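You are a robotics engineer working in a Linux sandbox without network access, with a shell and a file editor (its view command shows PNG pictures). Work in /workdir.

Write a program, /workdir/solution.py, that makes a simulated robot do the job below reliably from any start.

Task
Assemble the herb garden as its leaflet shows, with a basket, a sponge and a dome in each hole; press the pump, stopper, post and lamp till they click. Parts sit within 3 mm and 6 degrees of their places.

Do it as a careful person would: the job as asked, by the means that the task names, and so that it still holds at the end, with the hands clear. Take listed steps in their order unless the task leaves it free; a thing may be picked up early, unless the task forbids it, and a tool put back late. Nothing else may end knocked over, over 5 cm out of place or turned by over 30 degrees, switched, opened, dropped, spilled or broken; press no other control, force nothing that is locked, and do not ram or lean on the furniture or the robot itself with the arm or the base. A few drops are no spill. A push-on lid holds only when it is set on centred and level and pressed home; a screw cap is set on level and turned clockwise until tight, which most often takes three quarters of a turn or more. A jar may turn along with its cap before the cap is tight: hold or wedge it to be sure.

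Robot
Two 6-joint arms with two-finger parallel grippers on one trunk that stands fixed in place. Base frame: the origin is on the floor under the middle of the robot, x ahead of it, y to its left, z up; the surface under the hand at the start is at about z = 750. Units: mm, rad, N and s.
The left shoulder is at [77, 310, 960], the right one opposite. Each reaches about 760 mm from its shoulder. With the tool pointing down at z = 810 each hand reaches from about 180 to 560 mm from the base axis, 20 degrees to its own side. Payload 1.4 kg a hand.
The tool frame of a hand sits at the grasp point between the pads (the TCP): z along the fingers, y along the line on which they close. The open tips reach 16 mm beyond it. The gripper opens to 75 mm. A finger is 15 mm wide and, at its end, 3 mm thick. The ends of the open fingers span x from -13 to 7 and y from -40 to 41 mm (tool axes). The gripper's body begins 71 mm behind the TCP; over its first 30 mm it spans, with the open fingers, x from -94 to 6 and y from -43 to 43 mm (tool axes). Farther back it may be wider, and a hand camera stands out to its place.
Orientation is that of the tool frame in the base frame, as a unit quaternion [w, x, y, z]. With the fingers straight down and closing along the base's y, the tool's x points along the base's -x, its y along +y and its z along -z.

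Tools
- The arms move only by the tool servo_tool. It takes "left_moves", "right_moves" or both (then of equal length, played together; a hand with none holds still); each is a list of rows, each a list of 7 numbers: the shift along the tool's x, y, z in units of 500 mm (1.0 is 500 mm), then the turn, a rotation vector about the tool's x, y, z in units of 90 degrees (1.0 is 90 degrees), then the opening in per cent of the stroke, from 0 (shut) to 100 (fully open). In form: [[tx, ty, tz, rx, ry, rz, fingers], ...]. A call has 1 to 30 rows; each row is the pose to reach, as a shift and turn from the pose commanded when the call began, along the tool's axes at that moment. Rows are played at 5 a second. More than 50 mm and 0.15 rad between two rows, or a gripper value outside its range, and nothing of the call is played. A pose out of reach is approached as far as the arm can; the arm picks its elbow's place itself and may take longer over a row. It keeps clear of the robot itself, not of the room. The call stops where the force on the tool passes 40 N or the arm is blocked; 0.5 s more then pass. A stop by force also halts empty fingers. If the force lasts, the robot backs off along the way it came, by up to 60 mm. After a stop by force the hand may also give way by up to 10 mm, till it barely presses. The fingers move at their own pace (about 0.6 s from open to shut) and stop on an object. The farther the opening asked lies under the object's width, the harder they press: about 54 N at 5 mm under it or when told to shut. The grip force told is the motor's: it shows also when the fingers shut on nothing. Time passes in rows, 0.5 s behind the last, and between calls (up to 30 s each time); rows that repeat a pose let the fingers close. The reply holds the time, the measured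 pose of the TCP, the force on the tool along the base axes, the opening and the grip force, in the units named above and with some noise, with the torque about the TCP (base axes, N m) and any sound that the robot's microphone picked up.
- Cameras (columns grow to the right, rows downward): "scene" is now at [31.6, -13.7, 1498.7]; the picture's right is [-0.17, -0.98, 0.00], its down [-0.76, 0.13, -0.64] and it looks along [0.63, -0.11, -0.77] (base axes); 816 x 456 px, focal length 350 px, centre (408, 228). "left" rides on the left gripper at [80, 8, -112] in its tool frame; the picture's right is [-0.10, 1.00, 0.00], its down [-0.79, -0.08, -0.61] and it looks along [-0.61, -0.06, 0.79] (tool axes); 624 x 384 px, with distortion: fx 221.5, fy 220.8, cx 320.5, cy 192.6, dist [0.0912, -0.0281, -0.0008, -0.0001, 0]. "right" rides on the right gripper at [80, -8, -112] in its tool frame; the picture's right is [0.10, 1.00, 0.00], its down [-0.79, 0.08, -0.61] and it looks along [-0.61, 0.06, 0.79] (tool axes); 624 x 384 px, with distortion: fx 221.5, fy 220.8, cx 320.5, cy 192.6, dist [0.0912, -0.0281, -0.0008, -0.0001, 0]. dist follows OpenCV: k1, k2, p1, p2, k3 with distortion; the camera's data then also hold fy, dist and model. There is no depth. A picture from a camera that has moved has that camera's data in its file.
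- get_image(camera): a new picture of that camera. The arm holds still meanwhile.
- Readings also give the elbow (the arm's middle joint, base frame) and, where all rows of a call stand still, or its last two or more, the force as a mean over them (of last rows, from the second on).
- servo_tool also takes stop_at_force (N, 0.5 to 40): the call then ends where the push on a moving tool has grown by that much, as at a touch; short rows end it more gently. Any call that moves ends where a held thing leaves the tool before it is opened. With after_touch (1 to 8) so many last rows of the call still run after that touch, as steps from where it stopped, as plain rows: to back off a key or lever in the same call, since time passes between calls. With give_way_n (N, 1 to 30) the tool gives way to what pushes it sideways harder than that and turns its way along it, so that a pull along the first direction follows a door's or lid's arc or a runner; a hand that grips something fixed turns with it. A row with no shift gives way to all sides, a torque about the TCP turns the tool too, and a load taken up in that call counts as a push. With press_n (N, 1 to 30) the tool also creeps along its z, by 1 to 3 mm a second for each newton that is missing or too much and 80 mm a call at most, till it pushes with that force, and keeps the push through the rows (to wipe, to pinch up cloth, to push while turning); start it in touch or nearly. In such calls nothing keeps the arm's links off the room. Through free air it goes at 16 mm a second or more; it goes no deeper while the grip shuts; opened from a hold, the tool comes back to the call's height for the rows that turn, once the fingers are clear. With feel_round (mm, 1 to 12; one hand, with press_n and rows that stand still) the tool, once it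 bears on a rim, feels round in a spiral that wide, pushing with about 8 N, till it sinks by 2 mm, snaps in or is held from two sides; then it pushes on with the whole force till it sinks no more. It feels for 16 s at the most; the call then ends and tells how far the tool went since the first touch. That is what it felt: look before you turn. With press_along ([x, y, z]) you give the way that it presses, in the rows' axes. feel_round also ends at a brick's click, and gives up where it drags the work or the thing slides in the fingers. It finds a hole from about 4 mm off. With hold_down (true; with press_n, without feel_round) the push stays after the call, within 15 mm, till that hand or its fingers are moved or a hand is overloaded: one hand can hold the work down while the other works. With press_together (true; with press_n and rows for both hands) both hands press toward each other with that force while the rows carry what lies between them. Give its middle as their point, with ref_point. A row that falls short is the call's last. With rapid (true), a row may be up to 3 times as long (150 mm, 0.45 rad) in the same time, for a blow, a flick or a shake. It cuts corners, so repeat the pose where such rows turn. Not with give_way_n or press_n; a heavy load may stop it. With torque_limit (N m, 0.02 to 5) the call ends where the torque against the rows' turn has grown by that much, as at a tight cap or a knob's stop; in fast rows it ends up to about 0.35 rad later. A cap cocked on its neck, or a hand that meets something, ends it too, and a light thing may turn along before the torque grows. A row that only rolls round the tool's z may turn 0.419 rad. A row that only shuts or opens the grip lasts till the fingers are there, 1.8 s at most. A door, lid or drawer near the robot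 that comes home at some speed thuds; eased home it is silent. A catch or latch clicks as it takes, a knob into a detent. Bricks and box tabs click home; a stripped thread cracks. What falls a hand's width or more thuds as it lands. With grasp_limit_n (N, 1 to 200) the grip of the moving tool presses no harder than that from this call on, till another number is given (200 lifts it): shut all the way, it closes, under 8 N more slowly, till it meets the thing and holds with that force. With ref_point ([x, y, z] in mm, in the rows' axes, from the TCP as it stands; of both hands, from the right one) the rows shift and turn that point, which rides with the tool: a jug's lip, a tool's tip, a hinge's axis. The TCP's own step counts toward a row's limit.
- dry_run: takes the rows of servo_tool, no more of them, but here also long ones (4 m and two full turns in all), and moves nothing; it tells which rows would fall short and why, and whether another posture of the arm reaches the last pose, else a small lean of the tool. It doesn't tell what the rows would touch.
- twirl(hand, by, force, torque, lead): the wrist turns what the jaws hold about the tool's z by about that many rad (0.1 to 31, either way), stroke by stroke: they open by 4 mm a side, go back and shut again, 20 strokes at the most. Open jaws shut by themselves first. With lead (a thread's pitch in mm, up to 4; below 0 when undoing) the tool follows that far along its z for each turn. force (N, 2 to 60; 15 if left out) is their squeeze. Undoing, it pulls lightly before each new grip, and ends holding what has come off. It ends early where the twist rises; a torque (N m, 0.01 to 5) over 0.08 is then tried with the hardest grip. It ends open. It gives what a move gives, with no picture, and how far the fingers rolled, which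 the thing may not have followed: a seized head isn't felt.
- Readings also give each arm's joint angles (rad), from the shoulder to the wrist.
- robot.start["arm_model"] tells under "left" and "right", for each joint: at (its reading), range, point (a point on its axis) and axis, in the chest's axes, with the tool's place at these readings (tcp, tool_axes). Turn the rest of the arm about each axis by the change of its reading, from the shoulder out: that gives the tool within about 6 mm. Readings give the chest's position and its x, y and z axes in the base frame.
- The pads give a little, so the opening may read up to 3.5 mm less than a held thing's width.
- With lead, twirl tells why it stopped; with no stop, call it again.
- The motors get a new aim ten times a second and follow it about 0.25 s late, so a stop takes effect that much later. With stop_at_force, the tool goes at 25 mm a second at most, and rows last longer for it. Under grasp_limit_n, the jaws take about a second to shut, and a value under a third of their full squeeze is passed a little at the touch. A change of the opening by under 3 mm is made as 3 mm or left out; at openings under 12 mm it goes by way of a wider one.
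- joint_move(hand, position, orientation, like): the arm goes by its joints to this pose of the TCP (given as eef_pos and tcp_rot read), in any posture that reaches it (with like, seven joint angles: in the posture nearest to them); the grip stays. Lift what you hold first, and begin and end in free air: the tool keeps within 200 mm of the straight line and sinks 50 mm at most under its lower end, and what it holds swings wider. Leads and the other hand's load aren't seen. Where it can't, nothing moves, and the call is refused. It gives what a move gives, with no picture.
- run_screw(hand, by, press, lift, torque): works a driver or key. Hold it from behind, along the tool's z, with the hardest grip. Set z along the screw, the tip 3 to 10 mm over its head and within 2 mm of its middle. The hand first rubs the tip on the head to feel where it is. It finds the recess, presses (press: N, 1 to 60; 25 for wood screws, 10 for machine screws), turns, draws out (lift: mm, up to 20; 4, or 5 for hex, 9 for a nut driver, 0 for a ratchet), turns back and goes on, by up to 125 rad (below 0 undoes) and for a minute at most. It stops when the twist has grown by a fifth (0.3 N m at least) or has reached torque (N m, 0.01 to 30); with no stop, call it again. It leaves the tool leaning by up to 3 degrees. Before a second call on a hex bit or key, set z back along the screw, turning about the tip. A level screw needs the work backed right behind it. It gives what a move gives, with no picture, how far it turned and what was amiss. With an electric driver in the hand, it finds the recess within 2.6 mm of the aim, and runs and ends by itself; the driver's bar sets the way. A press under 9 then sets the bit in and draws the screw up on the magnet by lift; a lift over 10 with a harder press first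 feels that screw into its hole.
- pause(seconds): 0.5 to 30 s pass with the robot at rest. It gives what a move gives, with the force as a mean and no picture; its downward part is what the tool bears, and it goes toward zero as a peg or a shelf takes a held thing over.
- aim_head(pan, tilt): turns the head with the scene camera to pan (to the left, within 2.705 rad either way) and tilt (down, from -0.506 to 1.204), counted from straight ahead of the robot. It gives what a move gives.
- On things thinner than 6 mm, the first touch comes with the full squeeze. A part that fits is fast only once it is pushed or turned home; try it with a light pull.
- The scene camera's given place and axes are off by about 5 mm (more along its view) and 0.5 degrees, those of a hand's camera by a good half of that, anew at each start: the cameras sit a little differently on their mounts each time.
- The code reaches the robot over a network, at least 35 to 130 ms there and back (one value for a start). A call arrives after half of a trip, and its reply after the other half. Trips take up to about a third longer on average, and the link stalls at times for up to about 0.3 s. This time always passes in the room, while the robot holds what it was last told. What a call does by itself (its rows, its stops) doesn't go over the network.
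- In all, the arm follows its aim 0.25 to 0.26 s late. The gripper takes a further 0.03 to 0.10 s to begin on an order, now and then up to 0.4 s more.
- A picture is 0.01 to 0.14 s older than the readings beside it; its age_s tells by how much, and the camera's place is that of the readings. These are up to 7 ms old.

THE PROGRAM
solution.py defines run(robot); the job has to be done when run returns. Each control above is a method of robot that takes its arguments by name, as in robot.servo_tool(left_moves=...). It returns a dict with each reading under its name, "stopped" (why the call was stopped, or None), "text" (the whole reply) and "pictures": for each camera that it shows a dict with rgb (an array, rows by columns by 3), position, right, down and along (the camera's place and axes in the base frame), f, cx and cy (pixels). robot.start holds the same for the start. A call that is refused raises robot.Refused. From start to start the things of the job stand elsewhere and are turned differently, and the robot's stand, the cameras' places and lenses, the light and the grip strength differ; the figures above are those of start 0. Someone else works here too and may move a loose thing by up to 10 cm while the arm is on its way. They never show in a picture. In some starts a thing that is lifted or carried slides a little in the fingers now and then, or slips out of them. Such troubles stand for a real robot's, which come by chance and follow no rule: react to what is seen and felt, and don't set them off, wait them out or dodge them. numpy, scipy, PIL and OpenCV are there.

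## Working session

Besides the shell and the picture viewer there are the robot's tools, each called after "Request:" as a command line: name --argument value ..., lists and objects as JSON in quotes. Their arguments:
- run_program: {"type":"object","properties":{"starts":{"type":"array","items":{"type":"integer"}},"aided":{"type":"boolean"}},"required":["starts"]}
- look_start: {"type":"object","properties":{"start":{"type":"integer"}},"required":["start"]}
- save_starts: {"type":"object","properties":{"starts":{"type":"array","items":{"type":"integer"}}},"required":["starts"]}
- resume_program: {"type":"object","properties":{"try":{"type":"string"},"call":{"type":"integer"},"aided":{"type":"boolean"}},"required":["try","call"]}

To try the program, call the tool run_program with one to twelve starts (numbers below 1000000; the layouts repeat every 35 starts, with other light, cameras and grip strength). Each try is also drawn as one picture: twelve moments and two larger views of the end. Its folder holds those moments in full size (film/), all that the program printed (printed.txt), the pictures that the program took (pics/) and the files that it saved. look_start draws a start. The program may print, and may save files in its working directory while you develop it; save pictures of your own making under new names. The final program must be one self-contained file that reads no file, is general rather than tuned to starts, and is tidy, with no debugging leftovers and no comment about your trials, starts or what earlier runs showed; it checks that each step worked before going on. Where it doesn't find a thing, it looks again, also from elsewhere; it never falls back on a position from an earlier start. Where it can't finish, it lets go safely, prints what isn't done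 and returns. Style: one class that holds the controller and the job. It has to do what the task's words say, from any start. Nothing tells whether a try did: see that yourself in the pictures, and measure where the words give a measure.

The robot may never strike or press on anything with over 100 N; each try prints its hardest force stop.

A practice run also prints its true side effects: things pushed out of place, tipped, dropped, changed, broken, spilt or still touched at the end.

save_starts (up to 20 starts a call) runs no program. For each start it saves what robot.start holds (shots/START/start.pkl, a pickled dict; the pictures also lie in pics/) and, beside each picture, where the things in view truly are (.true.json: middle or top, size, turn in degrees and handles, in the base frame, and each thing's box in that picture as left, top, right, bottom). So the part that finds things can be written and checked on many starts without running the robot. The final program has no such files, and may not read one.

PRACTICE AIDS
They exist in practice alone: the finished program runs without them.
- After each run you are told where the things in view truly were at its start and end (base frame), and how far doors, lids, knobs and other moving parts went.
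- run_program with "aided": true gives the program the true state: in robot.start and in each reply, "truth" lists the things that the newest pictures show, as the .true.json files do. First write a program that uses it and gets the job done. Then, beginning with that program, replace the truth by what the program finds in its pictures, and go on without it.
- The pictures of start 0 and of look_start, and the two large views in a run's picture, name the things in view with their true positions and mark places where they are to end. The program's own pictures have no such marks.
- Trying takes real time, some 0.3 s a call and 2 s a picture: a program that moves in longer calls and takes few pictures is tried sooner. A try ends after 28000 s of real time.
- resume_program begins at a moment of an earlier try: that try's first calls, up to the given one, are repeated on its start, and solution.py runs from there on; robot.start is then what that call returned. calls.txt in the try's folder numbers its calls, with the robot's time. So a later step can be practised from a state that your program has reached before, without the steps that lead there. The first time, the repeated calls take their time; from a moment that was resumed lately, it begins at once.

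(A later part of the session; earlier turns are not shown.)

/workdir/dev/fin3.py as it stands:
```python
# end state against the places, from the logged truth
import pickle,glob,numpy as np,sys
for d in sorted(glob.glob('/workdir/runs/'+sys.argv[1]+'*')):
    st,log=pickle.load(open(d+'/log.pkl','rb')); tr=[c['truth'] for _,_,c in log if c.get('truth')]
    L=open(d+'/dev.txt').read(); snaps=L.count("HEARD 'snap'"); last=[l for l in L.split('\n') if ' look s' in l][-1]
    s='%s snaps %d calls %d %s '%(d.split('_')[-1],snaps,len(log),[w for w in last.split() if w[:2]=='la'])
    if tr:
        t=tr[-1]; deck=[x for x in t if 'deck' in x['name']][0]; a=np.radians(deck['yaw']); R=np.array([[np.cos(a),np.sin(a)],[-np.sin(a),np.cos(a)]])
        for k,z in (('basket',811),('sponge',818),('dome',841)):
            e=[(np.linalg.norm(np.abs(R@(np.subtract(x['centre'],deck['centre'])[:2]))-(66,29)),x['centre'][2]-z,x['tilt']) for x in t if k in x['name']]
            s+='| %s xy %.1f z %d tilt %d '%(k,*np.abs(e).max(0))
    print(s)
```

Request:
run_program --starts '[117,118,119,120,121,122,123,124,125,126,127,128]' --aided true

```text
start 117: the program ran to its end; ended at 790 s after 401 calls; force stops 0; side effects: none; picture: runs/019_start117/film.png
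truly, at the start (base frame, mm): garden tank middle [505.0, -220.0, 798.0], turned 86.0 degrees; planting deck middle [348.0, -545.0, 787.0], turned -90.0 degrees; net basket middle [550.0, 171.0, 798.0], turned -90.0 degrees; seed sponge middle [478.0, 171.0, 802.0], turned -90.0 degrees; sprouting dome middle [402.0, 173.0, 792.0], turned -90.0 degrees; net basket middle [550.0, 100.0, 798.0], turned -90.0 degrees; seed sponge middle [478.0, 100.0, 802.0], turned -90.0 degrees; sprouting dome middle [402.0, 101.0, 792.0], turned -90.0 degrees; net basket middle [550.0, 29.0, 798.0], turned -90.0 degrees; seed sponge middle [478.0, 29.0, 802.0], turned -90.0 degrees; sprouting dome middle [402.0, 29.0, 792.0], turned -90.0 degrees; net basket middle [550.0, -42.0, 798.0], turned -90.0 degrees; seed sponge middle [478.0, -42.0, 802.0], turned -90.0 degrees; sprouting dome middle [402.0, -44.0, 792.0], turned -90.0 degrees; water pump middle [320.0, -5.0, 795.0], turned -90.0 degrees; filler stopper middle [320.0, 105.0, 784.0], turned -90.0 degrees
truly, at the end (base frame, mm): garden tank middle [343.0, -225.0, 798.0], turned -89.0 degrees; planting deck middle [327.0, -226.0, 831.0], turned -89.0 degrees; net basket middle [297.0, -161.0, 811.0], turned -134.0 degrees; seed sponge middle [354.0, -159.0, 818.0], turned -132.0 degrees; sprouting dome middle [296.0, -160.0, 841.0], turned -115.0 degrees; net basket middle [354.0, -160.0, 811.0], turned -139.0 degrees; seed sponge middle [296.0, -161.0, 818.0], turned -132.0 degrees; sprouting dome middle [353.0, -160.0, 841.0], turned -32.0 degrees; net basket middle [299.0, -293.0, 811.0], turned 179.0 degrees; seed sponge middle [356.0, -291.0, 818.0], turned -133.0 degrees; sprouting dome middle [300.0, -293.0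, 841.0], turned -132.0 degrees; net basket middle [357.0, -291.0, 811.0], turned -120.0 degrees; seed sponge middle [299.0, -293.0, 818.0], turned -119.0 degrees; sprouting dome middle [357.0, -290.0, 841.0], turned -163.0 degrees; filler stopper middle [285.0, -227.0, 825.0], turned -29.0 degrees; lamp post middle [410.0, -223.0, 916.0], turned -88.0 degrees

start 118: the program ran to its end; ended at 873 s after 429 calls; force stops 0; side effects: none; picture: runs/019_start118/film.png
truly, at the start (base frame, mm): garden tank middle [441.0, -133.0, 798.0], turned -180.0 degrees; planting deck middle [298.0, -445.0, 787.0], turned -90.0 degrees; net basket middle [500.0, 271.0, 798.0], turned -90.0 degrees; seed sponge middle [428.0, 271.0, 802.0], turned -90.0 degrees; sprouting dome middle [352.0, 273.0, 792.0], turned -90.0 degrees; net basket middle [500.0, 200.0, 798.0], turned -90.0 degrees; seed sponge middle [428.0, 200.0, 802.0], turned -90.0 degrees; sprouting dome middle [352.0, 201.0, 792.0], turned -90.0 degrees; net basket middle [500.0, 129.0, 798.0], turned -90.0 degrees; seed sponge middle [428.0, 129.0, 802.0], turned -90.0 degrees; sprouting dome middle [352.0, 129.0, 792.0], turned -90.0 degrees; net basket middle [500.0, 58.0, 798.0], turned -90.0 degrees; seed sponge middle [428.0, 58.0, 802.0], turned -90.0 degrees; sprouting dome middle [352.0, 56.0, 792.0], turned -90.0 degrees; water pump middle [270.0, 95.0, 795.0], turned -90.0 degrees; filler stopper middle [270.0, 205.0, 784.0], turned -90.0 degrees
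truly, at the end (base frame, mm): garden tank middle [297.0, -119.0, 798.0], turned -89.0 degrees; planting deck middle [281.0, -120.0, 831.0], turned -89.0 degrees; net basket middle [309.0, -54.0, 811.0], turned -151.0 degrees; seed sponge middle [310.0, -53.0, 818.0], turned -136.0 degrees; sprouting dome middle [309.0, -54.0, 841.0], turned -140.0 degrees; net basket middle [251.0, -53.0, 811.0], turned -136.0 degrees; seed sponge middle [251.0, -52.0, 818.0], turned -137.0 degrees; sprouting dome middle [251.0, -54.0, 841.0], turned 149.0 degrees; net basket middle [253.0, -186.0, 811.0], turned -131.0 degrees; seed sponge middle [253.0, -186.0, 818.0], turned -139.0 degrees; sprouting dome middle [311.0, -185.0, 841.0], turned -120.0 degrees; net basket middle [311.0, -186.0, 811.0], turned -120.0 degrees; seed sponge middle [310.0, -185.0, 818.0], turned -105.0 degrees; sprouting dome middle [253.0, -185.0, 841.0], turned 151.0 degrees; filler stopper middle [239.0, -120.0, 825.0], turned -75.0 degrees; lamp post middle [364.0, -119.0, 916.0], turned -89.0 degrees

start 119: the program ran to its end; ended at 969 s after 474 calls; force stops 0; side effects: none; picture: runs/019_start119/film.png
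truly, at the start (base frame, mm): garden tank middle [459.0, -81.0, 798.0], turned -93.0 degrees; planting deck middle [348.0, -395.0, 787.0], turned -90.0 degrees; net basket middle [550.0, 321.0, 798.0], turned -90.0 degrees; seed sponge middle [478.0, 321.0, 802.0], turned -90.0 degrees; sprouting dome middle [402.0, 323.0, 792.0], turned -90.0 degrees; net basket middle [550.0, 250.0, 798.0], turned -90.0 degrees; seed sponge middle [478.0, 250.0, 802.0], turned -90.0 degrees; sprouting dome middle [402.0, 251.0, 792.0], turned -90.0 degrees; net basket middle [550.0, 179.0, 798.0], turned -90.0 degrees; seed sponge middle [478.0, 179.0, 802.0], turned -90.0 degrees; sprouting dome middle [402.0, 179.0, 792.0], turned -90.0 degrees; net basket middle [550.0, 108.0, 798.0], turned -90.0 degrees; seed sponge middle [478.0, 108.0, 802.0], turned -90.0 degrees; sprouting dome middle [402.0, 106.0, 792.0], turned -90.0 degrees; water pump middle [320.0, 145.0, 795.0], turned -90.0 degrees; filler stopper middle [320.0, 255.0, 784.0], turned -90.0 degrees
truly, at the end (base frame, mm): garden tank middle [349.0, -72.0, 798.0], turned -92.0 degrees; planting deck middle [335.0, -71.0, 831.0], turned -92.0 degrees; net basket middle [366.0, -6.0, 811.0], turned -137.0 degrees; seed sponge middle [366.0, -7.0, 818.0], turned -137.0 degrees; sprouting dome middle [367.0, -5.0, 841.0], turned -37.0 degrees; net basket middle [307.0, -4.0, 811.0], turned -137.0 degrees; seed sponge middle [307.0, -3.0, 818.0], turned -137.0 degrees; sprouting dome middle [307.0, -2.0, 841.0], turned -79.0 degrees; net basket middle [303.0, -135.0, 811.0], turned -139.0 degrees; seed sponge middle [363.0, -137.0, 818.0], turned -138.0 degrees; sprouting dome middle [362.0, -136.0, 841.0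], turned -133.0 degrees; net basket middle [362.0, -138.0, 811.0], turned -138.0 degrees; seed sponge middle [304.0, -136.0, 818.0], turned -125.0 degrees; sprouting dome middle [305.0, -135.0, 841.0], turned -104.0 degrees; filler stopper middle [293.0, -70.0, 825.0], turned 134.0 degrees; lamp post middle [416.0, -74.0, 916.0], turned -92.0 degrees

start 120: the program ran to its end; ended at 806 s after 403 calls; force stops 0; side effects: none; picture: runs/019_start120/film.png
truly, at the start (base frame, mm): garden tank middle [473.0, -196.0, 798.0], turned -92.0 degrees; planting deck middle [348.0, -495.0, 787.0], turned -90.0 degrees; net basket middle [550.0, 221.0, 798.0], turned -90.0 degrees; seed sponge middle [478.0, 221.0, 802.0], turned -90.0 degrees; sprouting dome middle [402.0, 223.0, 792.0], turned -90.0 degrees; net basket middle [550.0, 150.0, 798.0], turned -90.0 degrees; seed sponge middle [478.0, 150.0, 802.0], turned -90.0 degrees; sprouting dome middle [402.0, 151.0, 792.0], turned -90.0 degrees; net basket middle [550.0, 79.0, 798.0], turned -90.0 degrees; seed sponge middle [478.0, 79.0, 802.0], turned -90.0 degrees; sprouting dome middle [402.0, 79.0, 792.0], turned -90.0 degrees; net basket middle [550.0, 8.0, 798.0], turned -90.0 degrees; seed sponge middle [478.0, 8.0, 802.0], turned -90.0 degrees; sprouting dome middle [402.0, 6.0, 792.0], turned -90.0 degrees; water pump middle [320.0, 45.0, 795.0], turned -90.0 degrees; filler stopper middle [320.0, 155.0, 784.0], turned -90.0 degrees
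truly, at the end (base frame, mm): garden tank middle [344.0, -169.0, 798.0], turned -91.0 degrees; planting deck middle [328.0, -169.0, 831.0], turned -91.0 degrees; net basket middle [358.0, -103.0, 811.0], turned -121.0 degrees; seed sponge middle [358.0, -102.0, 818.0], turned -122.0 degrees; sprouting dome middle [301.0, -102.0, 841.0], turned -103.0 degrees; net basket middle [301.0, -102.0, 811.0], turned -134.0 degrees; seed sponge middle [300.0, -102.0, 818.0], turned -135.0 degrees; sprouting dome middle [359.0, -103.0, 841.0], turned -118.0 degrees; net basket middle [298.0, -233.0, 811.0], turned -121.0 degrees; seed sponge middle [297.0, -234.0, 818.0], turned -60.0 degrees; sprouting dome middle [300.0, -234.0, 841.0], turned -121.0 degrees; net basket middle [356.0, -236.0, 811.0], turned -106.0 degrees; seed sponge middle [355.0, -236.0, 817.0], turned -123.0 degrees; sprouting dome middle [355.0, -236.0, 841.0], turned 148.0 degrees; filler stopper middle [286.0, -168.0, 825.0], turned -107.0 degrees; lamp post middle [411.0, -171.0, 916.0], turned -91.0 degrees

start 121: the program ran to its end; ended at 843 s after 409 calls; force stops 0; side effects: none; picture: runs/019_start121/film.png
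truly, at the start (base frame, mm): garden tank middle [417.0, -159.0, 798.0], turned -170.0 degrees; planting deck middle [290.0, -446.0, 787.0], turned -91.0 degrees; net basket middle [500.0, 271.0, 798.0], turned -90.0 degrees; seed sponge middle [428.0, 271.0, 802.0], turned -90.0 degrees; sprouting dome middle [352.0, 273.0, 792.0], turned -90.0 degrees; net basket middle [500.0, 200.0, 798.0], turned -90.0 degrees; seed sponge middle [428.0, 200.0, 802.0], turned -90.0 degrees; sprouting dome middle [352.0, 201.0, 792.0], turned -90.0 degrees; net basket middle [500.0, 129.0, 798.0], turned -90.0 degrees; seed sponge middle [428.0, 129.0, 802.0], turned -90.0 degrees; sprouting dome middle [352.0, 129.0, 792.0], turned -90.0 degrees; net basket middle [500.0, 58.0, 798.0], turned -90.0 degrees; seed sponge middle [428.0, 58.0, 802.0], turned -90.0 degrees; sprouting dome middle [352.0, 56.0, 792.0], turned -90.0 degrees; water pump middle [270.0, 95.0, 795.0], turned -90.0 degrees; filler stopper middle [270.0, 205.0, 784.0], turned -90.0 degrees
truly, at the end (base frame, mm): garden tank middle [291.0, -113.0, 798.0], turned -93.0 degrees; planting deck middle [276.0, -113.0, 831.0], turned -93.0 degrees; net basket middle [308.0, -48.0, 811.0], turned -137.0 degrees; seed sponge middle [307.0, -49.0, 818.0], turned -137.0 degrees; sprouting dome middle [307.0, -47.0, 841.0], turned -155.0 degrees; net basket middle [250.0, -45.0, 811.0], turned -139.0 degrees; seed sponge middle [249.0, -46.0, 818.0], turned -138.0 degrees; sprouting dome middle [249.0, -44.0, 841.0], turned -91.0 degrees; net basket middle [243.0, -177.0, 811.0], turned -138.0 degrees; seed sponge middle [243.0, -177.0, 818.0], turned -122.0 degrees; sprouting dome middle [300.0, -180.0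, 841.0], turned -121.0 degrees; net basket middle [301.0, -181.0, 811.0], turned -126.0 degrees; seed sponge middle [301.0, -181.0, 818.0], turned -109.0 degrees; sprouting dome middle [242.0, -178.0, 841.0], turned 132.0 degrees; filler stopper middle [234.0, -111.0, 825.0], turned -48.0 degrees; lamp post middle [359.0, -117.0, 916.0], turned -93.0 degrees

start 122: the program ran to its end; ended at 142 s after 64 calls; force stops 0; side effects: none; picture: runs/019_start122/film.png
truly, at the start (base frame, mm): garden tank middle [396.0, -92.0, 798.0], turned -97.0 degrees; planting deck middle [248.0, -395.0, 787.0], turned -90.0 degrees; net basket middle [450.0, 321.0, 798.0], turned -90.0 degrees; seed sponge middle [378.0, 321.0, 802.0], turned -90.0 degrees; sprouting dome middle [302.0, 324.0, 792.0], turned -90.0 degrees; net basket middle [450.0, 250.0, 798.0], turned -90.0 degrees; seed sponge middle [378.0, 250.0, 802.0], turned -90.0 degrees; sprouting dome middle [302.0, 251.0, 792.0], turned -90.0 degrees; net basket middle [450.0, 179.0, 798.0], turned -90.0 degrees; seed sponge middle [378.0, 179.0, 802.0], turned -90.0 degrees; sprouting dome middle [302.0, 179.0, 792.0], turned -90.0 degrees; net basket middle [450.0, 108.0, 798.0], turned -90.0 degrees; seed sponge middle [378.0, 108.0, 802.0], turned -90.0 degrees; sprouting dome middle [302.0, 106.0, 792.0], turned -90.0 degrees; water pump middle [220.0, 145.0, 795.0], turned -90.0 degrees; filler stopper middle [220.0, 255.0, 784.0], turned -90.0 degrees
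truly, at the end (base frame, mm): garden tank middle [288.0, -66.0, 798.0], turned -90.0 degrees; planting deck middle [248.0, -395.0, 787.0], turned -90.0 degrees; net basket middle [450.0, 321.0, 798.0], turned -90.0 degrees; seed sponge middle [378.0, 321.0, 802.0], turned -90.0 degrees; sprouting dome middle [302.0, 324.0, 792.0], turned -90.0 degrees; net basket middle [450.0, 250.0, 798.0], turned -90.0 degrees; seed sponge middle [378.0, 250.0, 802.0], turned -90.0 degrees; sprouting dome middle [302.0, 251.0, 792.0], turned -90.0 degrees; net basket middle [450.0, 179.0, 798.0], turned -90.0 degrees; seed sponge middle [378.0, 179.0, 802.0], turned -90.0 degrees; sprouting dome middle [302.0, 179.0, 792.0], turned -90.0 degrees; net basket middle [450.0, 108.0, 798.0], turned -90.0 degrees; seed sponge middle [378.0, 108.0, 802.0], turned -90.0 degrees; sprouting dome middle [302.0, 106.0, 792.0], turned -90.0 degrees; water pump middle [273.0, -66.0, 777.0], turned -89.0 degrees; filler stopper middle [220.0, 255.0, 784.0], turned -90.0 degrees
Not done: 1 x deck, 1 x stopper, 4 x basket, 4 x sponge, 4 x dome, 1 x post, 1 x lamp (no deck can be taken to its seat).

start 123: the program ran to its end; ended at 856 s after 411 calls; force stops 0; side effects: none; picture: runs/019_start123/film.png
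truly, at the start (base frame, mm): garden tank middle [461.0, -117.0, 798.0], turned -170.0 degrees; planting deck middle [348.0, -445.0, 787.0], turned -90.0 degrees; net basket middle [550.0, 271.0, 798.0], turned -90.0 degrees; seed sponge middle [478.0, 271.0, 802.0], turned -90.0 degrees; sprouting dome middle [402.0, 273.0, 792.0], turned -90.0 degrees; net basket middle [550.0, 200.0, 798.0], turned -90.0 degrees; seed sponge middle [478.0, 200.0, 802.0], turned -90.0 degrees; sprouting dome middle [402.0, 201.0, 792.0], turned -90.0 degrees; net basket middle [550.0, 129.0, 798.0], turned -90.0 degrees; seed sponge middle [478.0, 129.0, 802.0], turned -90.0 degrees; sprouting dome middle [402.0, 129.0, 792.0], turned -90.0 degrees; net basket middle [550.0, 58.0, 798.0], turned -90.0 degrees; seed sponge middle [478.0, 58.0, 802.0], turned -90.0 degrees; sprouting dome middle [402.0, 56.0, 792.0], turned -90.0 degrees; water pump middle [320.0, 95.0, 795.0], turned -90.0 degrees; filler stopper middle [320.0, 205.0, 784.0], turned -90.0 degrees
truly, at the end (base frame, mm): garden tank middle [348.0, -124.0, 798.0], turned -90.0 degrees; planting deck middle [333.0, -124.0, 831.0], turned -90.0 degrees; net basket middle [360.0, -57.0, 811.0], turned -130.0 degrees; seed sponge middle [360.0, -57.0, 818.0], turned -135.0 degrees; sprouting dome middle [361.0, -58.0, 841.0], turned -121.0 degrees; net basket middle [304.0, -58.0, 811.0], turned -146.0 degrees; seed sponge middle [305.0, -58.0, 818.0], turned -134.0 degrees; sprouting dome middle [303.0, -58.0, 841.0], turned 136.0 degrees; net basket middle [303.0, -190.0, 811.0], turned -130.0 degrees; seed sponge middle [360.0, -189.0, 818.0], turned -120.0 degrees; sprouting dome middle [360.0, -190.0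, 841.0], turned -120.0 degrees; net basket middle [361.0, -190.0, 811.0], turned -111.0 degrees; seed sponge middle [304.0, -190.0, 818.0], turned -120.0 degrees; sprouting dome middle [304.0, -190.0, 841.0], turned -90.0 degrees; filler stopper middle [291.0, -124.0, 825.0], turned -137.0 degrees; lamp post middle [416.0, -123.0, 916.0], turned -89.0 degrees

start 124: the program ran to its end; ended at 799 s after 398 calls; force stops 0; side effects: none; picture: runs/019_start124/film.png
truly, at the start (base frame, mm): garden tank middle [430.0, -166.0, 798.0], turned -175.0 degrees; planting deck middle [298.0, -445.0, 787.0], turned -90.0 degrees; net basket middle [500.0, 271.0, 798.0], turned -90.0 degrees; seed sponge middle [428.0, 271.0, 802.0], turned -90.0 degrees; sprouting dome middle [352.0, 273.0, 792.0], turned -90.0 degrees; net basket middle [500.0, 200.0, 798.0], turned -90.0 degrees; seed sponge middle [428.0, 200.0, 802.0], turned -90.0 degrees; sprouting dome middle [352.0, 201.0, 792.0], turned -90.0 degrees; net basket middle [500.0, 129.0, 798.0], turned -90.0 degrees; seed sponge middle [428.0, 129.0, 802.0], turned -90.0 degrees; sprouting dome middle [352.0, 129.0, 792.0], turned -90.0 degrees; net basket middle [500.0, 58.0, 798.0], turned -90.0 degrees; seed sponge middle [428.0, 58.0, 802.0], turned -90.0 degrees; sprouting dome middle [352.0, 56.0, 792.0], turned -90.0 degrees; water pump middle [270.0, 95.0, 795.0], turned -90.0 degrees; filler stopper middle [270.0, 205.0, 784.0], turned -90.0 degrees
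truly, at the end (base frame, mm): garden tank middle [296.0, -117.0, 798.0], turned -90.0 degrees; planting deck middle [281.0, -117.0, 831.0], turned -90.0 degrees; net basket middle [310.0, -50.0, 811.0], turned -137.0 degrees; seed sponge middle [311.0, -50.0, 818.0], turned -135.0 degrees; sprouting dome middle [309.0, -51.0, 841.0], turned -64.0 degrees; net basket middle [252.0, -51.0, 811.0], turned -135.0 degrees; seed sponge middle [253.0, -52.0, 818.0], turned -136.0 degrees; sprouting dome middle [252.0, -51.0, 841.0], turned -90.0 degrees; net basket middle [309.0, -183.0, 811.0], turned -135.0 degrees; seed sponge middle [250.0, -182.0, 818.0], turned -123.0 degrees; sprouting dome middle [309.0, -183.0, 841.0], turned -124.0 degrees; net basket middle [251.0, -182.0, 811.0], turned -120.0 degrees; seed sponge middle [308.0, -183.0, 818.0], turned -107.0 degrees; sprouting dome middle [252.0, -183.0, 841.0], turned 146.0 degrees; filler stopper middle [239.0, -117.0, 825.0], turned -61.0 degrees; lamp post middle [364.0, -118.0, 916.0], turned -90.0 degrees

start 125: the program ran to its end; ended at 843 s after 423 calls; force stops 0; side effects: none; picture: runs/019_start125/film.png
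truly, at the start (base frame, mm): garden tank middle [446.0, -102.0, 798.0], turned -93.0 degrees; planting deck middle [298.0, -395.0, 787.0], turned -90.0 degrees; net basket middle [500.0, 321.0, 798.0], turned -90.0 degrees; seed sponge middle [428.0, 321.0, 802.0], turned -90.0 degrees; sprouting dome middle [352.0, 324.0, 792.0], turned -90.0 degrees; net basket middle [500.0, 250.0, 798.0], turned -90.0 degrees; seed sponge middle [428.0, 250.0, 802.0], turned -90.0 degrees; sprouting dome middle [352.0, 251.0, 792.0], turned -90.0 degrees; net basket middle [500.0, 179.0, 798.0], turned -90.0 degrees; seed sponge middle [428.0, 179.0, 802.0], turned -90.0 degrees; sprouting dome middle [352.0, 179.0, 792.0], turned -90.0 degrees; net basket middle [500.0, 108.0, 798.0], turned -90.0 degrees; seed sponge middle [428.0, 108.0, 802.0], turned -90.0 degrees; sprouting dome middle [352.0, 106.0, 792.0], turned -90.0 degrees; water pump middle [270.0, 145.0, 795.0], turned -90.0 degrees; filler stopper middle [270.0, 255.0, 784.0], turned -90.0 degrees
truly, at the end (base frame, mm): garden tank middle [299.0, -70.0, 798.0], turned -91.0 degrees; planting deck middle [283.0, -70.0, 831.0], turned -91.0 degrees; net basket middle [314.0, -5.0, 811.0], turned -136.0 degrees; seed sponge middle [313.0, -4.0, 818.0], turned -137.0 degrees; sprouting dome middle [313.0, -4.0, 841.0], turned -144.0 degrees; net basket middle [256.0, -3.0, 811.0], turned 132.0 degrees; seed sponge middle [255.0, -4.0, 818.0], turned -152.0 degrees; sprouting dome middle [255.0, -4.0, 841.0], turned -91.0 degrees; net basket middle [311.0, -136.0, 811.0], turned -137.0 degrees; seed sponge middle [310.0, -136.0, 818.0], turned -136.0 degrees; sprouting dome middle [310.0, -135.0, 841.0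], turned -138.0 degrees; net basket middle [253.0, -136.0, 811.0], turned -133.0 degrees; seed sponge middle [252.0, -137.0, 818.0], turned -80.0 degrees; sprouting dome middle [254.0, -136.0, 841.0], turned -59.0 degrees; filler stopper middle [241.0, -70.0, 825.0], turned -91.0 degrees; lamp post middle [366.0, -72.0, 916.0], turned -91.0 degrees

start 126: the program ran to its end; ended at 1163 s after 568 calls; force stops 0; side effects: hg tank is still touched; hg post is still touched; picture: runs/019_start126/film.png
truly, at the start (base frame, mm): garden tank middle [507.0, -190.0, 798.0], turned 103.0 degrees; planting deck middle [348.0, -495.0, 787.0], turned -90.0 degrees; net basket middle [550.0, 221.0, 798.0], turned -90.0 degrees; seed sponge middle [478.0, 221.0, 802.0], turned -90.0 degrees; sprouting dome middle [402.0, 224.0, 792.0], turned -90.0 degrees; net basket middle [550.0, 150.0, 798.0], turned -90.0 degrees; seed sponge middle [478.0, 150.0, 802.0], turned -90.0 degrees; sprouting dome middle [402.0, 151.0, 792.0], turned -90.0 degrees; net basket middle [550.0, 79.0, 798.0], turned -90.0 degrees; seed sponge middle [478.0, 79.0, 802.0], turned -90.0 degrees; sprouting dome middle [402.0, 79.0, 792.0], turned -90.0 degrees; net basket middle [550.0, 8.0, 798.0], turned -90.0 degrees; seed sponge middle [478.0, 8.0, 802.0], turned -90.0 degrees; sprouting dome middle [402.0, 6.0, 792.0], turned -90.0 degrees; water pump middle [320.0, 45.0, 795.0], turned -90.0 degrees; filler stopper middle [320.0, 155.0, 784.0], turned -90.0 degrees
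truly, at the end (base frame, mm): garden tank middle [242.0, -538.0, 873.0], turned -87.0 degrees; planting deck middle [207.0, -540.0, 884.0], turned -87.0 degrees; net basket middle [238.0, -474.0, 894.0], turned -134.0 degrees; seed sponge middle [232.0, -475.0, 898.0], turned -124.0 degrees; sprouting dome middle [175.0, -476.0, 871.0], turned -87.0 degrees; net basket middle [198.0, -474.0, 852.0], turned -135.0 degrees; seed sponge middle [193.0, -474.0, 856.0], turned -128.0 degrees; sprouting dome middle [215.0, -476.0, 913.0], turned -112.0 degrees; net basket middle [206.0, -605.0, 844.0], turned -112.0 degrees; seed sponge middle [239.0, -607.0, 890.0], turned -89.0 degrees; sprouting dome middle [183.0, -607.0, 863.0], turned -115.0 degrees; net basket middle [245.0, -606.0, 886.0], turned -95.0 degrees; seed sponge middle [200.0, -606.0, 848.0], turned -96.0 degrees; sprouting dome middle [222.0, -608.0, 905.0], turned 133.0 degrees; filler stopper middle [183.0, -540.0, 849.0], turned 129.0 degrees; lamp post middle [203.0, -548.0, 1002.0], turned -86.0 degrees
Not done: 1 x post, 1 x lamp (a tank is nowhere to be seen).

start 127: the program ran to its end; ended at 806 s after 392 calls; force stops 0; side effects: none; picture: runs/019_start127/film.png
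truly, at the start (base frame, mm): garden tank middle [422.0, -87.0, 798.0], turned -84.0 degrees; planting deck middle [298.0, -395.0, 787.0], turned -90.0 degrees; net basket middle [500.0, 321.0, 798.0], turned -90.0 degrees; seed sponge middle [428.0, 321.0, 802.0], turned -90.0 degrees; sprouting dome middle [352.0, 323.0, 792.0], turned -90.0 degrees; net basket middle [500.0, 250.0, 798.0], turned -90.0 degrees; seed sponge middle [428.0, 250.0, 802.0], turned -90.0 degrees; sprouting dome middle [352.0, 251.0, 792.0], turned -90.0 degrees; net basket middle [500.0, 179.0, 798.0], turned -90.0 degrees; seed sponge middle [428.0, 179.0, 802.0], turned -90.0 degrees; sprouting dome middle [352.0, 179.0, 792.0], turned -90.0 degrees; net basket middle [500.0, 108.0, 798.0], turned -90.0 degrees; seed sponge middle [428.0, 108.0, 802.0], turned -90.0 degrees; sprouting dome middle [352.0, 106.0, 792.0], turned -90.0 degrees; water pump middle [270.0, 145.0, 795.0], turned -90.0 degrees; filler stopper middle [270.0, 255.0, 784.0], turned -90.0 degrees
truly, at the end (base frame, mm): garden tank middle [299.0, -69.0, 798.0], turned -91.0 degrees; planting deck middle [284.0, -68.0, 831.0], turned -91.0 degrees; net basket middle [313.0, -2.0, 811.0], turned -134.0 degrees; seed sponge middle [313.0, -1.0, 818.0], turned -135.0 degrees; sprouting dome middle [314.0, -2.0, 841.0], turned -78.0 degrees; net basket middle [255.0, -1.0, 811.0], turned 118.0 degrees; seed sponge middle [254.0, 0.0, 818.0], turned -137.0 degrees; sprouting dome middle [255.0, -1.0, 841.0], turned -106.0 degrees; net basket middle [311.0, -134.0, 811.0], turned -136.0 degrees; seed sponge middle [254.0, -133.0, 818.0], turned -136.0 degrees; sprouting dome middle [311.0, -135.0, 841.0],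 turned -116.0 degrees; net basket middle [253.0, -133.0, 811.0], turned -136.0 degrees; seed sponge middle [311.0, -135.0, 818.0], turned -103.0 degrees; sprouting dome middle [253.0, -132.0, 841.0], turned -105.0 degrees; filler stopper middle [242.0, -67.0, 825.0], turned -76.0 degrees; lamp post middle [366.0, -70.0, 916.0], turned -92.0 degrees

start 128: the program ran to its end; ended at 892 s after 425 calls; force stops 0; side effects: none; picture: runs/019_start128/film.png
truly, at the start (base frame, mm): garden tank middle [410.0, -127.0, 798.0], turned -12.0 degrees; planting deck middle [284.0, -399.0, 787.0], turned -90.0 degrees; net basket middle [500.0, 321.0, 798.0], turned -90.0 degrees; seed sponge middle [428.0, 321.0, 802.0], turned -90.0 degrees; sprouting dome middle [352.0, 323.0, 792.0], turned -90.0 degrees; net basket middle [500.0, 250.0, 798.0], turned -90.0 degrees; seed sponge middle [428.0, 250.0, 802.0], turned -90.0 degrees; sprouting dome middle [352.0, 251.0, 792.0], turned -90.0 degrees; net basket middle [500.0, 179.0, 798.0], turned -90.0 degrees; seed sponge middle [428.0, 179.0, 802.0], turned -90.0 degrees; sprouting dome middle [352.0, 179.0, 792.0], turned -90.0 degrees; net basket middle [500.0, 108.0, 798.0], turned -90.0 degrees; seed sponge middle [428.0, 108.0, 802.0], turned -90.0 degrees; sprouting dome middle [352.0, 106.0, 792.0], turned -90.0 degrees; water pump middle [270.0, 145.0, 795.0], turned -90.0 degrees; filler stopper middle [270.0, 255.0, 784.0], turned -90.0 degrees
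truly, at the end (base frame, mm): garden tank middle [295.0, -67.0, 798.0], turned -91.0 degrees; planting deck middle [281.0, -67.0, 831.0], turned -91.0 degrees; net basket middle [311.0, -2.0, 811.0], turned -140.0 degrees; seed sponge middle [311.0, -1.0, 818.0], turned -146.0 degrees; sprouting dome middle [312.0, -1.0, 841.0], turned -137.0 degrees; net basket middle [253.0, 0.0, 811.0], turned 127.0 degrees; seed sponge middle [254.0, 0.0, 818.0], turned -147.0 degrees; sprouting dome middle [253.0, 0.0, 841.0], turned -91.0 degrees; net basket middle [308.0, -132.0, 811.0], turned -127.0 degrees; seed sponge middle [251.0, -132.0, 818.0], turned -137.0 degrees; sprouting dome middle [308.0, -132.0, 841.0], turned -134.0 degrees; net basket middle [251.0, -132.0, 811.0], turned -131.0 degrees; seed sponge middle [307.0, -132.0, 818.0], turned -106.0 degrees; sprouting dome middle [251.0, -132.0, 841.0], turned -106.0 degrees; filler stopper middle [239.0, -66.0, 825.0], turned -91.0 degrees; lamp post middle [363.0, -69.0, 916.0], turned -91.0 degrees
```

```bash
cd /workdir; ls; ls dev src; wc -l src/*; cd dev; python3 fin3.py 019
```

```text
dev
pics
runs
shots
solution.py
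src
src_old1
src_old2
start0
dev:
b2.py
b3.py
b4.py
b5.py
b6.py
base0.py
build.py
bundle.py
c1.pkl
c1.py
c2.pkl
c2.py
c3.pkl
c3.py
cache.py
calib.py
cam.py
col.py
e.py
e1.py
e2.py
ed.py
f1.py
fin.pkl
fin.py
fin2.py
fin3.py
held.pkl
kin.py
lay.py
lib.py
m.png
m1.png
m1.py
mont.py
mv.py
o1.txt
o2.txt
p.sh
pf_basket.png
pf_basket.txt
pf_dome.png
pf_dome.txt
pf_sponge.png
pf_sponge.txt
pf_stopper.png
pf_stopper.txt
prof.py
prof2.py
q1.py
q2.py
q3.py
q4.py
reach1.py
refits.py
resume.json
s.py
sheet0.png
sheet1.png
sheet2.png
slides.py
t1.py
t2.py
t3.py
t4.py
t5.py
t6.py
tab.py
th.py
th2.py
th3.py
tilt.py
top.py
v.py
vis.py
w1.py
w2.py
x_1.py
x_2.py
x_collect.py
x_dev.py
x_r.py
z1.py
zoom.py

src:
a_geometry.py
b_shapes.py
c_camera.py
d_kit.py
e_see.py
f_move.py
g_hands.py
  110 src/a_geometry.py
   84 src/b_shapes.py
  160 src/c_camera.py
  139 src/d_kit.py
  412 src/e_see.py
  138 src/f_move.py
  444 src/g_hands.py
 1487 total
start117 snaps 4 calls 401 ['la98'] | basket xy 1.0 z 0 tilt 0 | sponge xy 1.2 z 0 tilt 0 | dome xy 1.9 z 0 tilt 0 
start118 snaps 4 calls 429 ['la94'] | basket xy 1.5 z 0 tilt 0 | sponge xy 2.5 z 0 tilt 0 | dome xy 1.5 z 0 tilt 0 
start119 snaps 4 calls 474 ['la98'] | basket xy 1.3 z 0 tilt 0 | sponge xy 1.7 z 0 tilt 0 | dome xy 2.4 z 0 tilt 0 
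start120 snaps 4 calls 403 ['la97'] | basket xy 1.5 z 0 tilt 0 | sponge xy 1.5 z 1 tilt 0 | dome xy 2.2 z 0 tilt 0 
start121 snaps 4 calls 409 ['la98'] | basket xy 0.8 z 0 tilt 0 | sponge xy 1.6 z 0 tilt 0 | dome xy 2.2 z 0 tilt 0 
start122 snaps 1 calls 64 [] | basket xy 672.6 z 13 tilt 0 | sponge xy 657.8 z 16 tilt 0 | dome xy 653.5 z 49 tilt 0 
start123 snaps 4 calls 411 ['la97'] | basket xy 2.2 z 0 tilt 0 | sponge xy 2.2 z 0 tilt 0 | dome xy 2.0 z 0 tilt 0 
start124 snaps 4 calls 398 ['la98'] | basket xy 1.4 z 0 tilt 0 | sponge xy 2.2 z 0 tilt 0 | dome xy 1.0 z 0 tilt 0 
start125 snaps 4 calls 423 ['la97'] | basket xy 1.0 z 0 tilt 0 | sponge xy 1.7 z 0 tilt 0 | dome xy 1.7 z 0 tilt 0 
start126 snaps 3 calls 567 ['la03'] | basket xy 23.5 z 83 tilt 47 | sponge xy 18.5 z 80 tilt 48 | dome xy 17.8 z 72 tilt 47 
start127 snaps 4 calls 392 ['la96'] | basket xy 1.3 z 0 tilt 0 | sponge xy 2.6 z 0 tilt 0 | dome xy 1.7 z 0 tilt 0 
start128 snaps 4 calls 425 ['la98'] | basket xy 1.7 z 0 tilt 0 | sponge xy 2.4 z 0 tilt 0 | dome xy 1.7 z 0 tilt 0 
```

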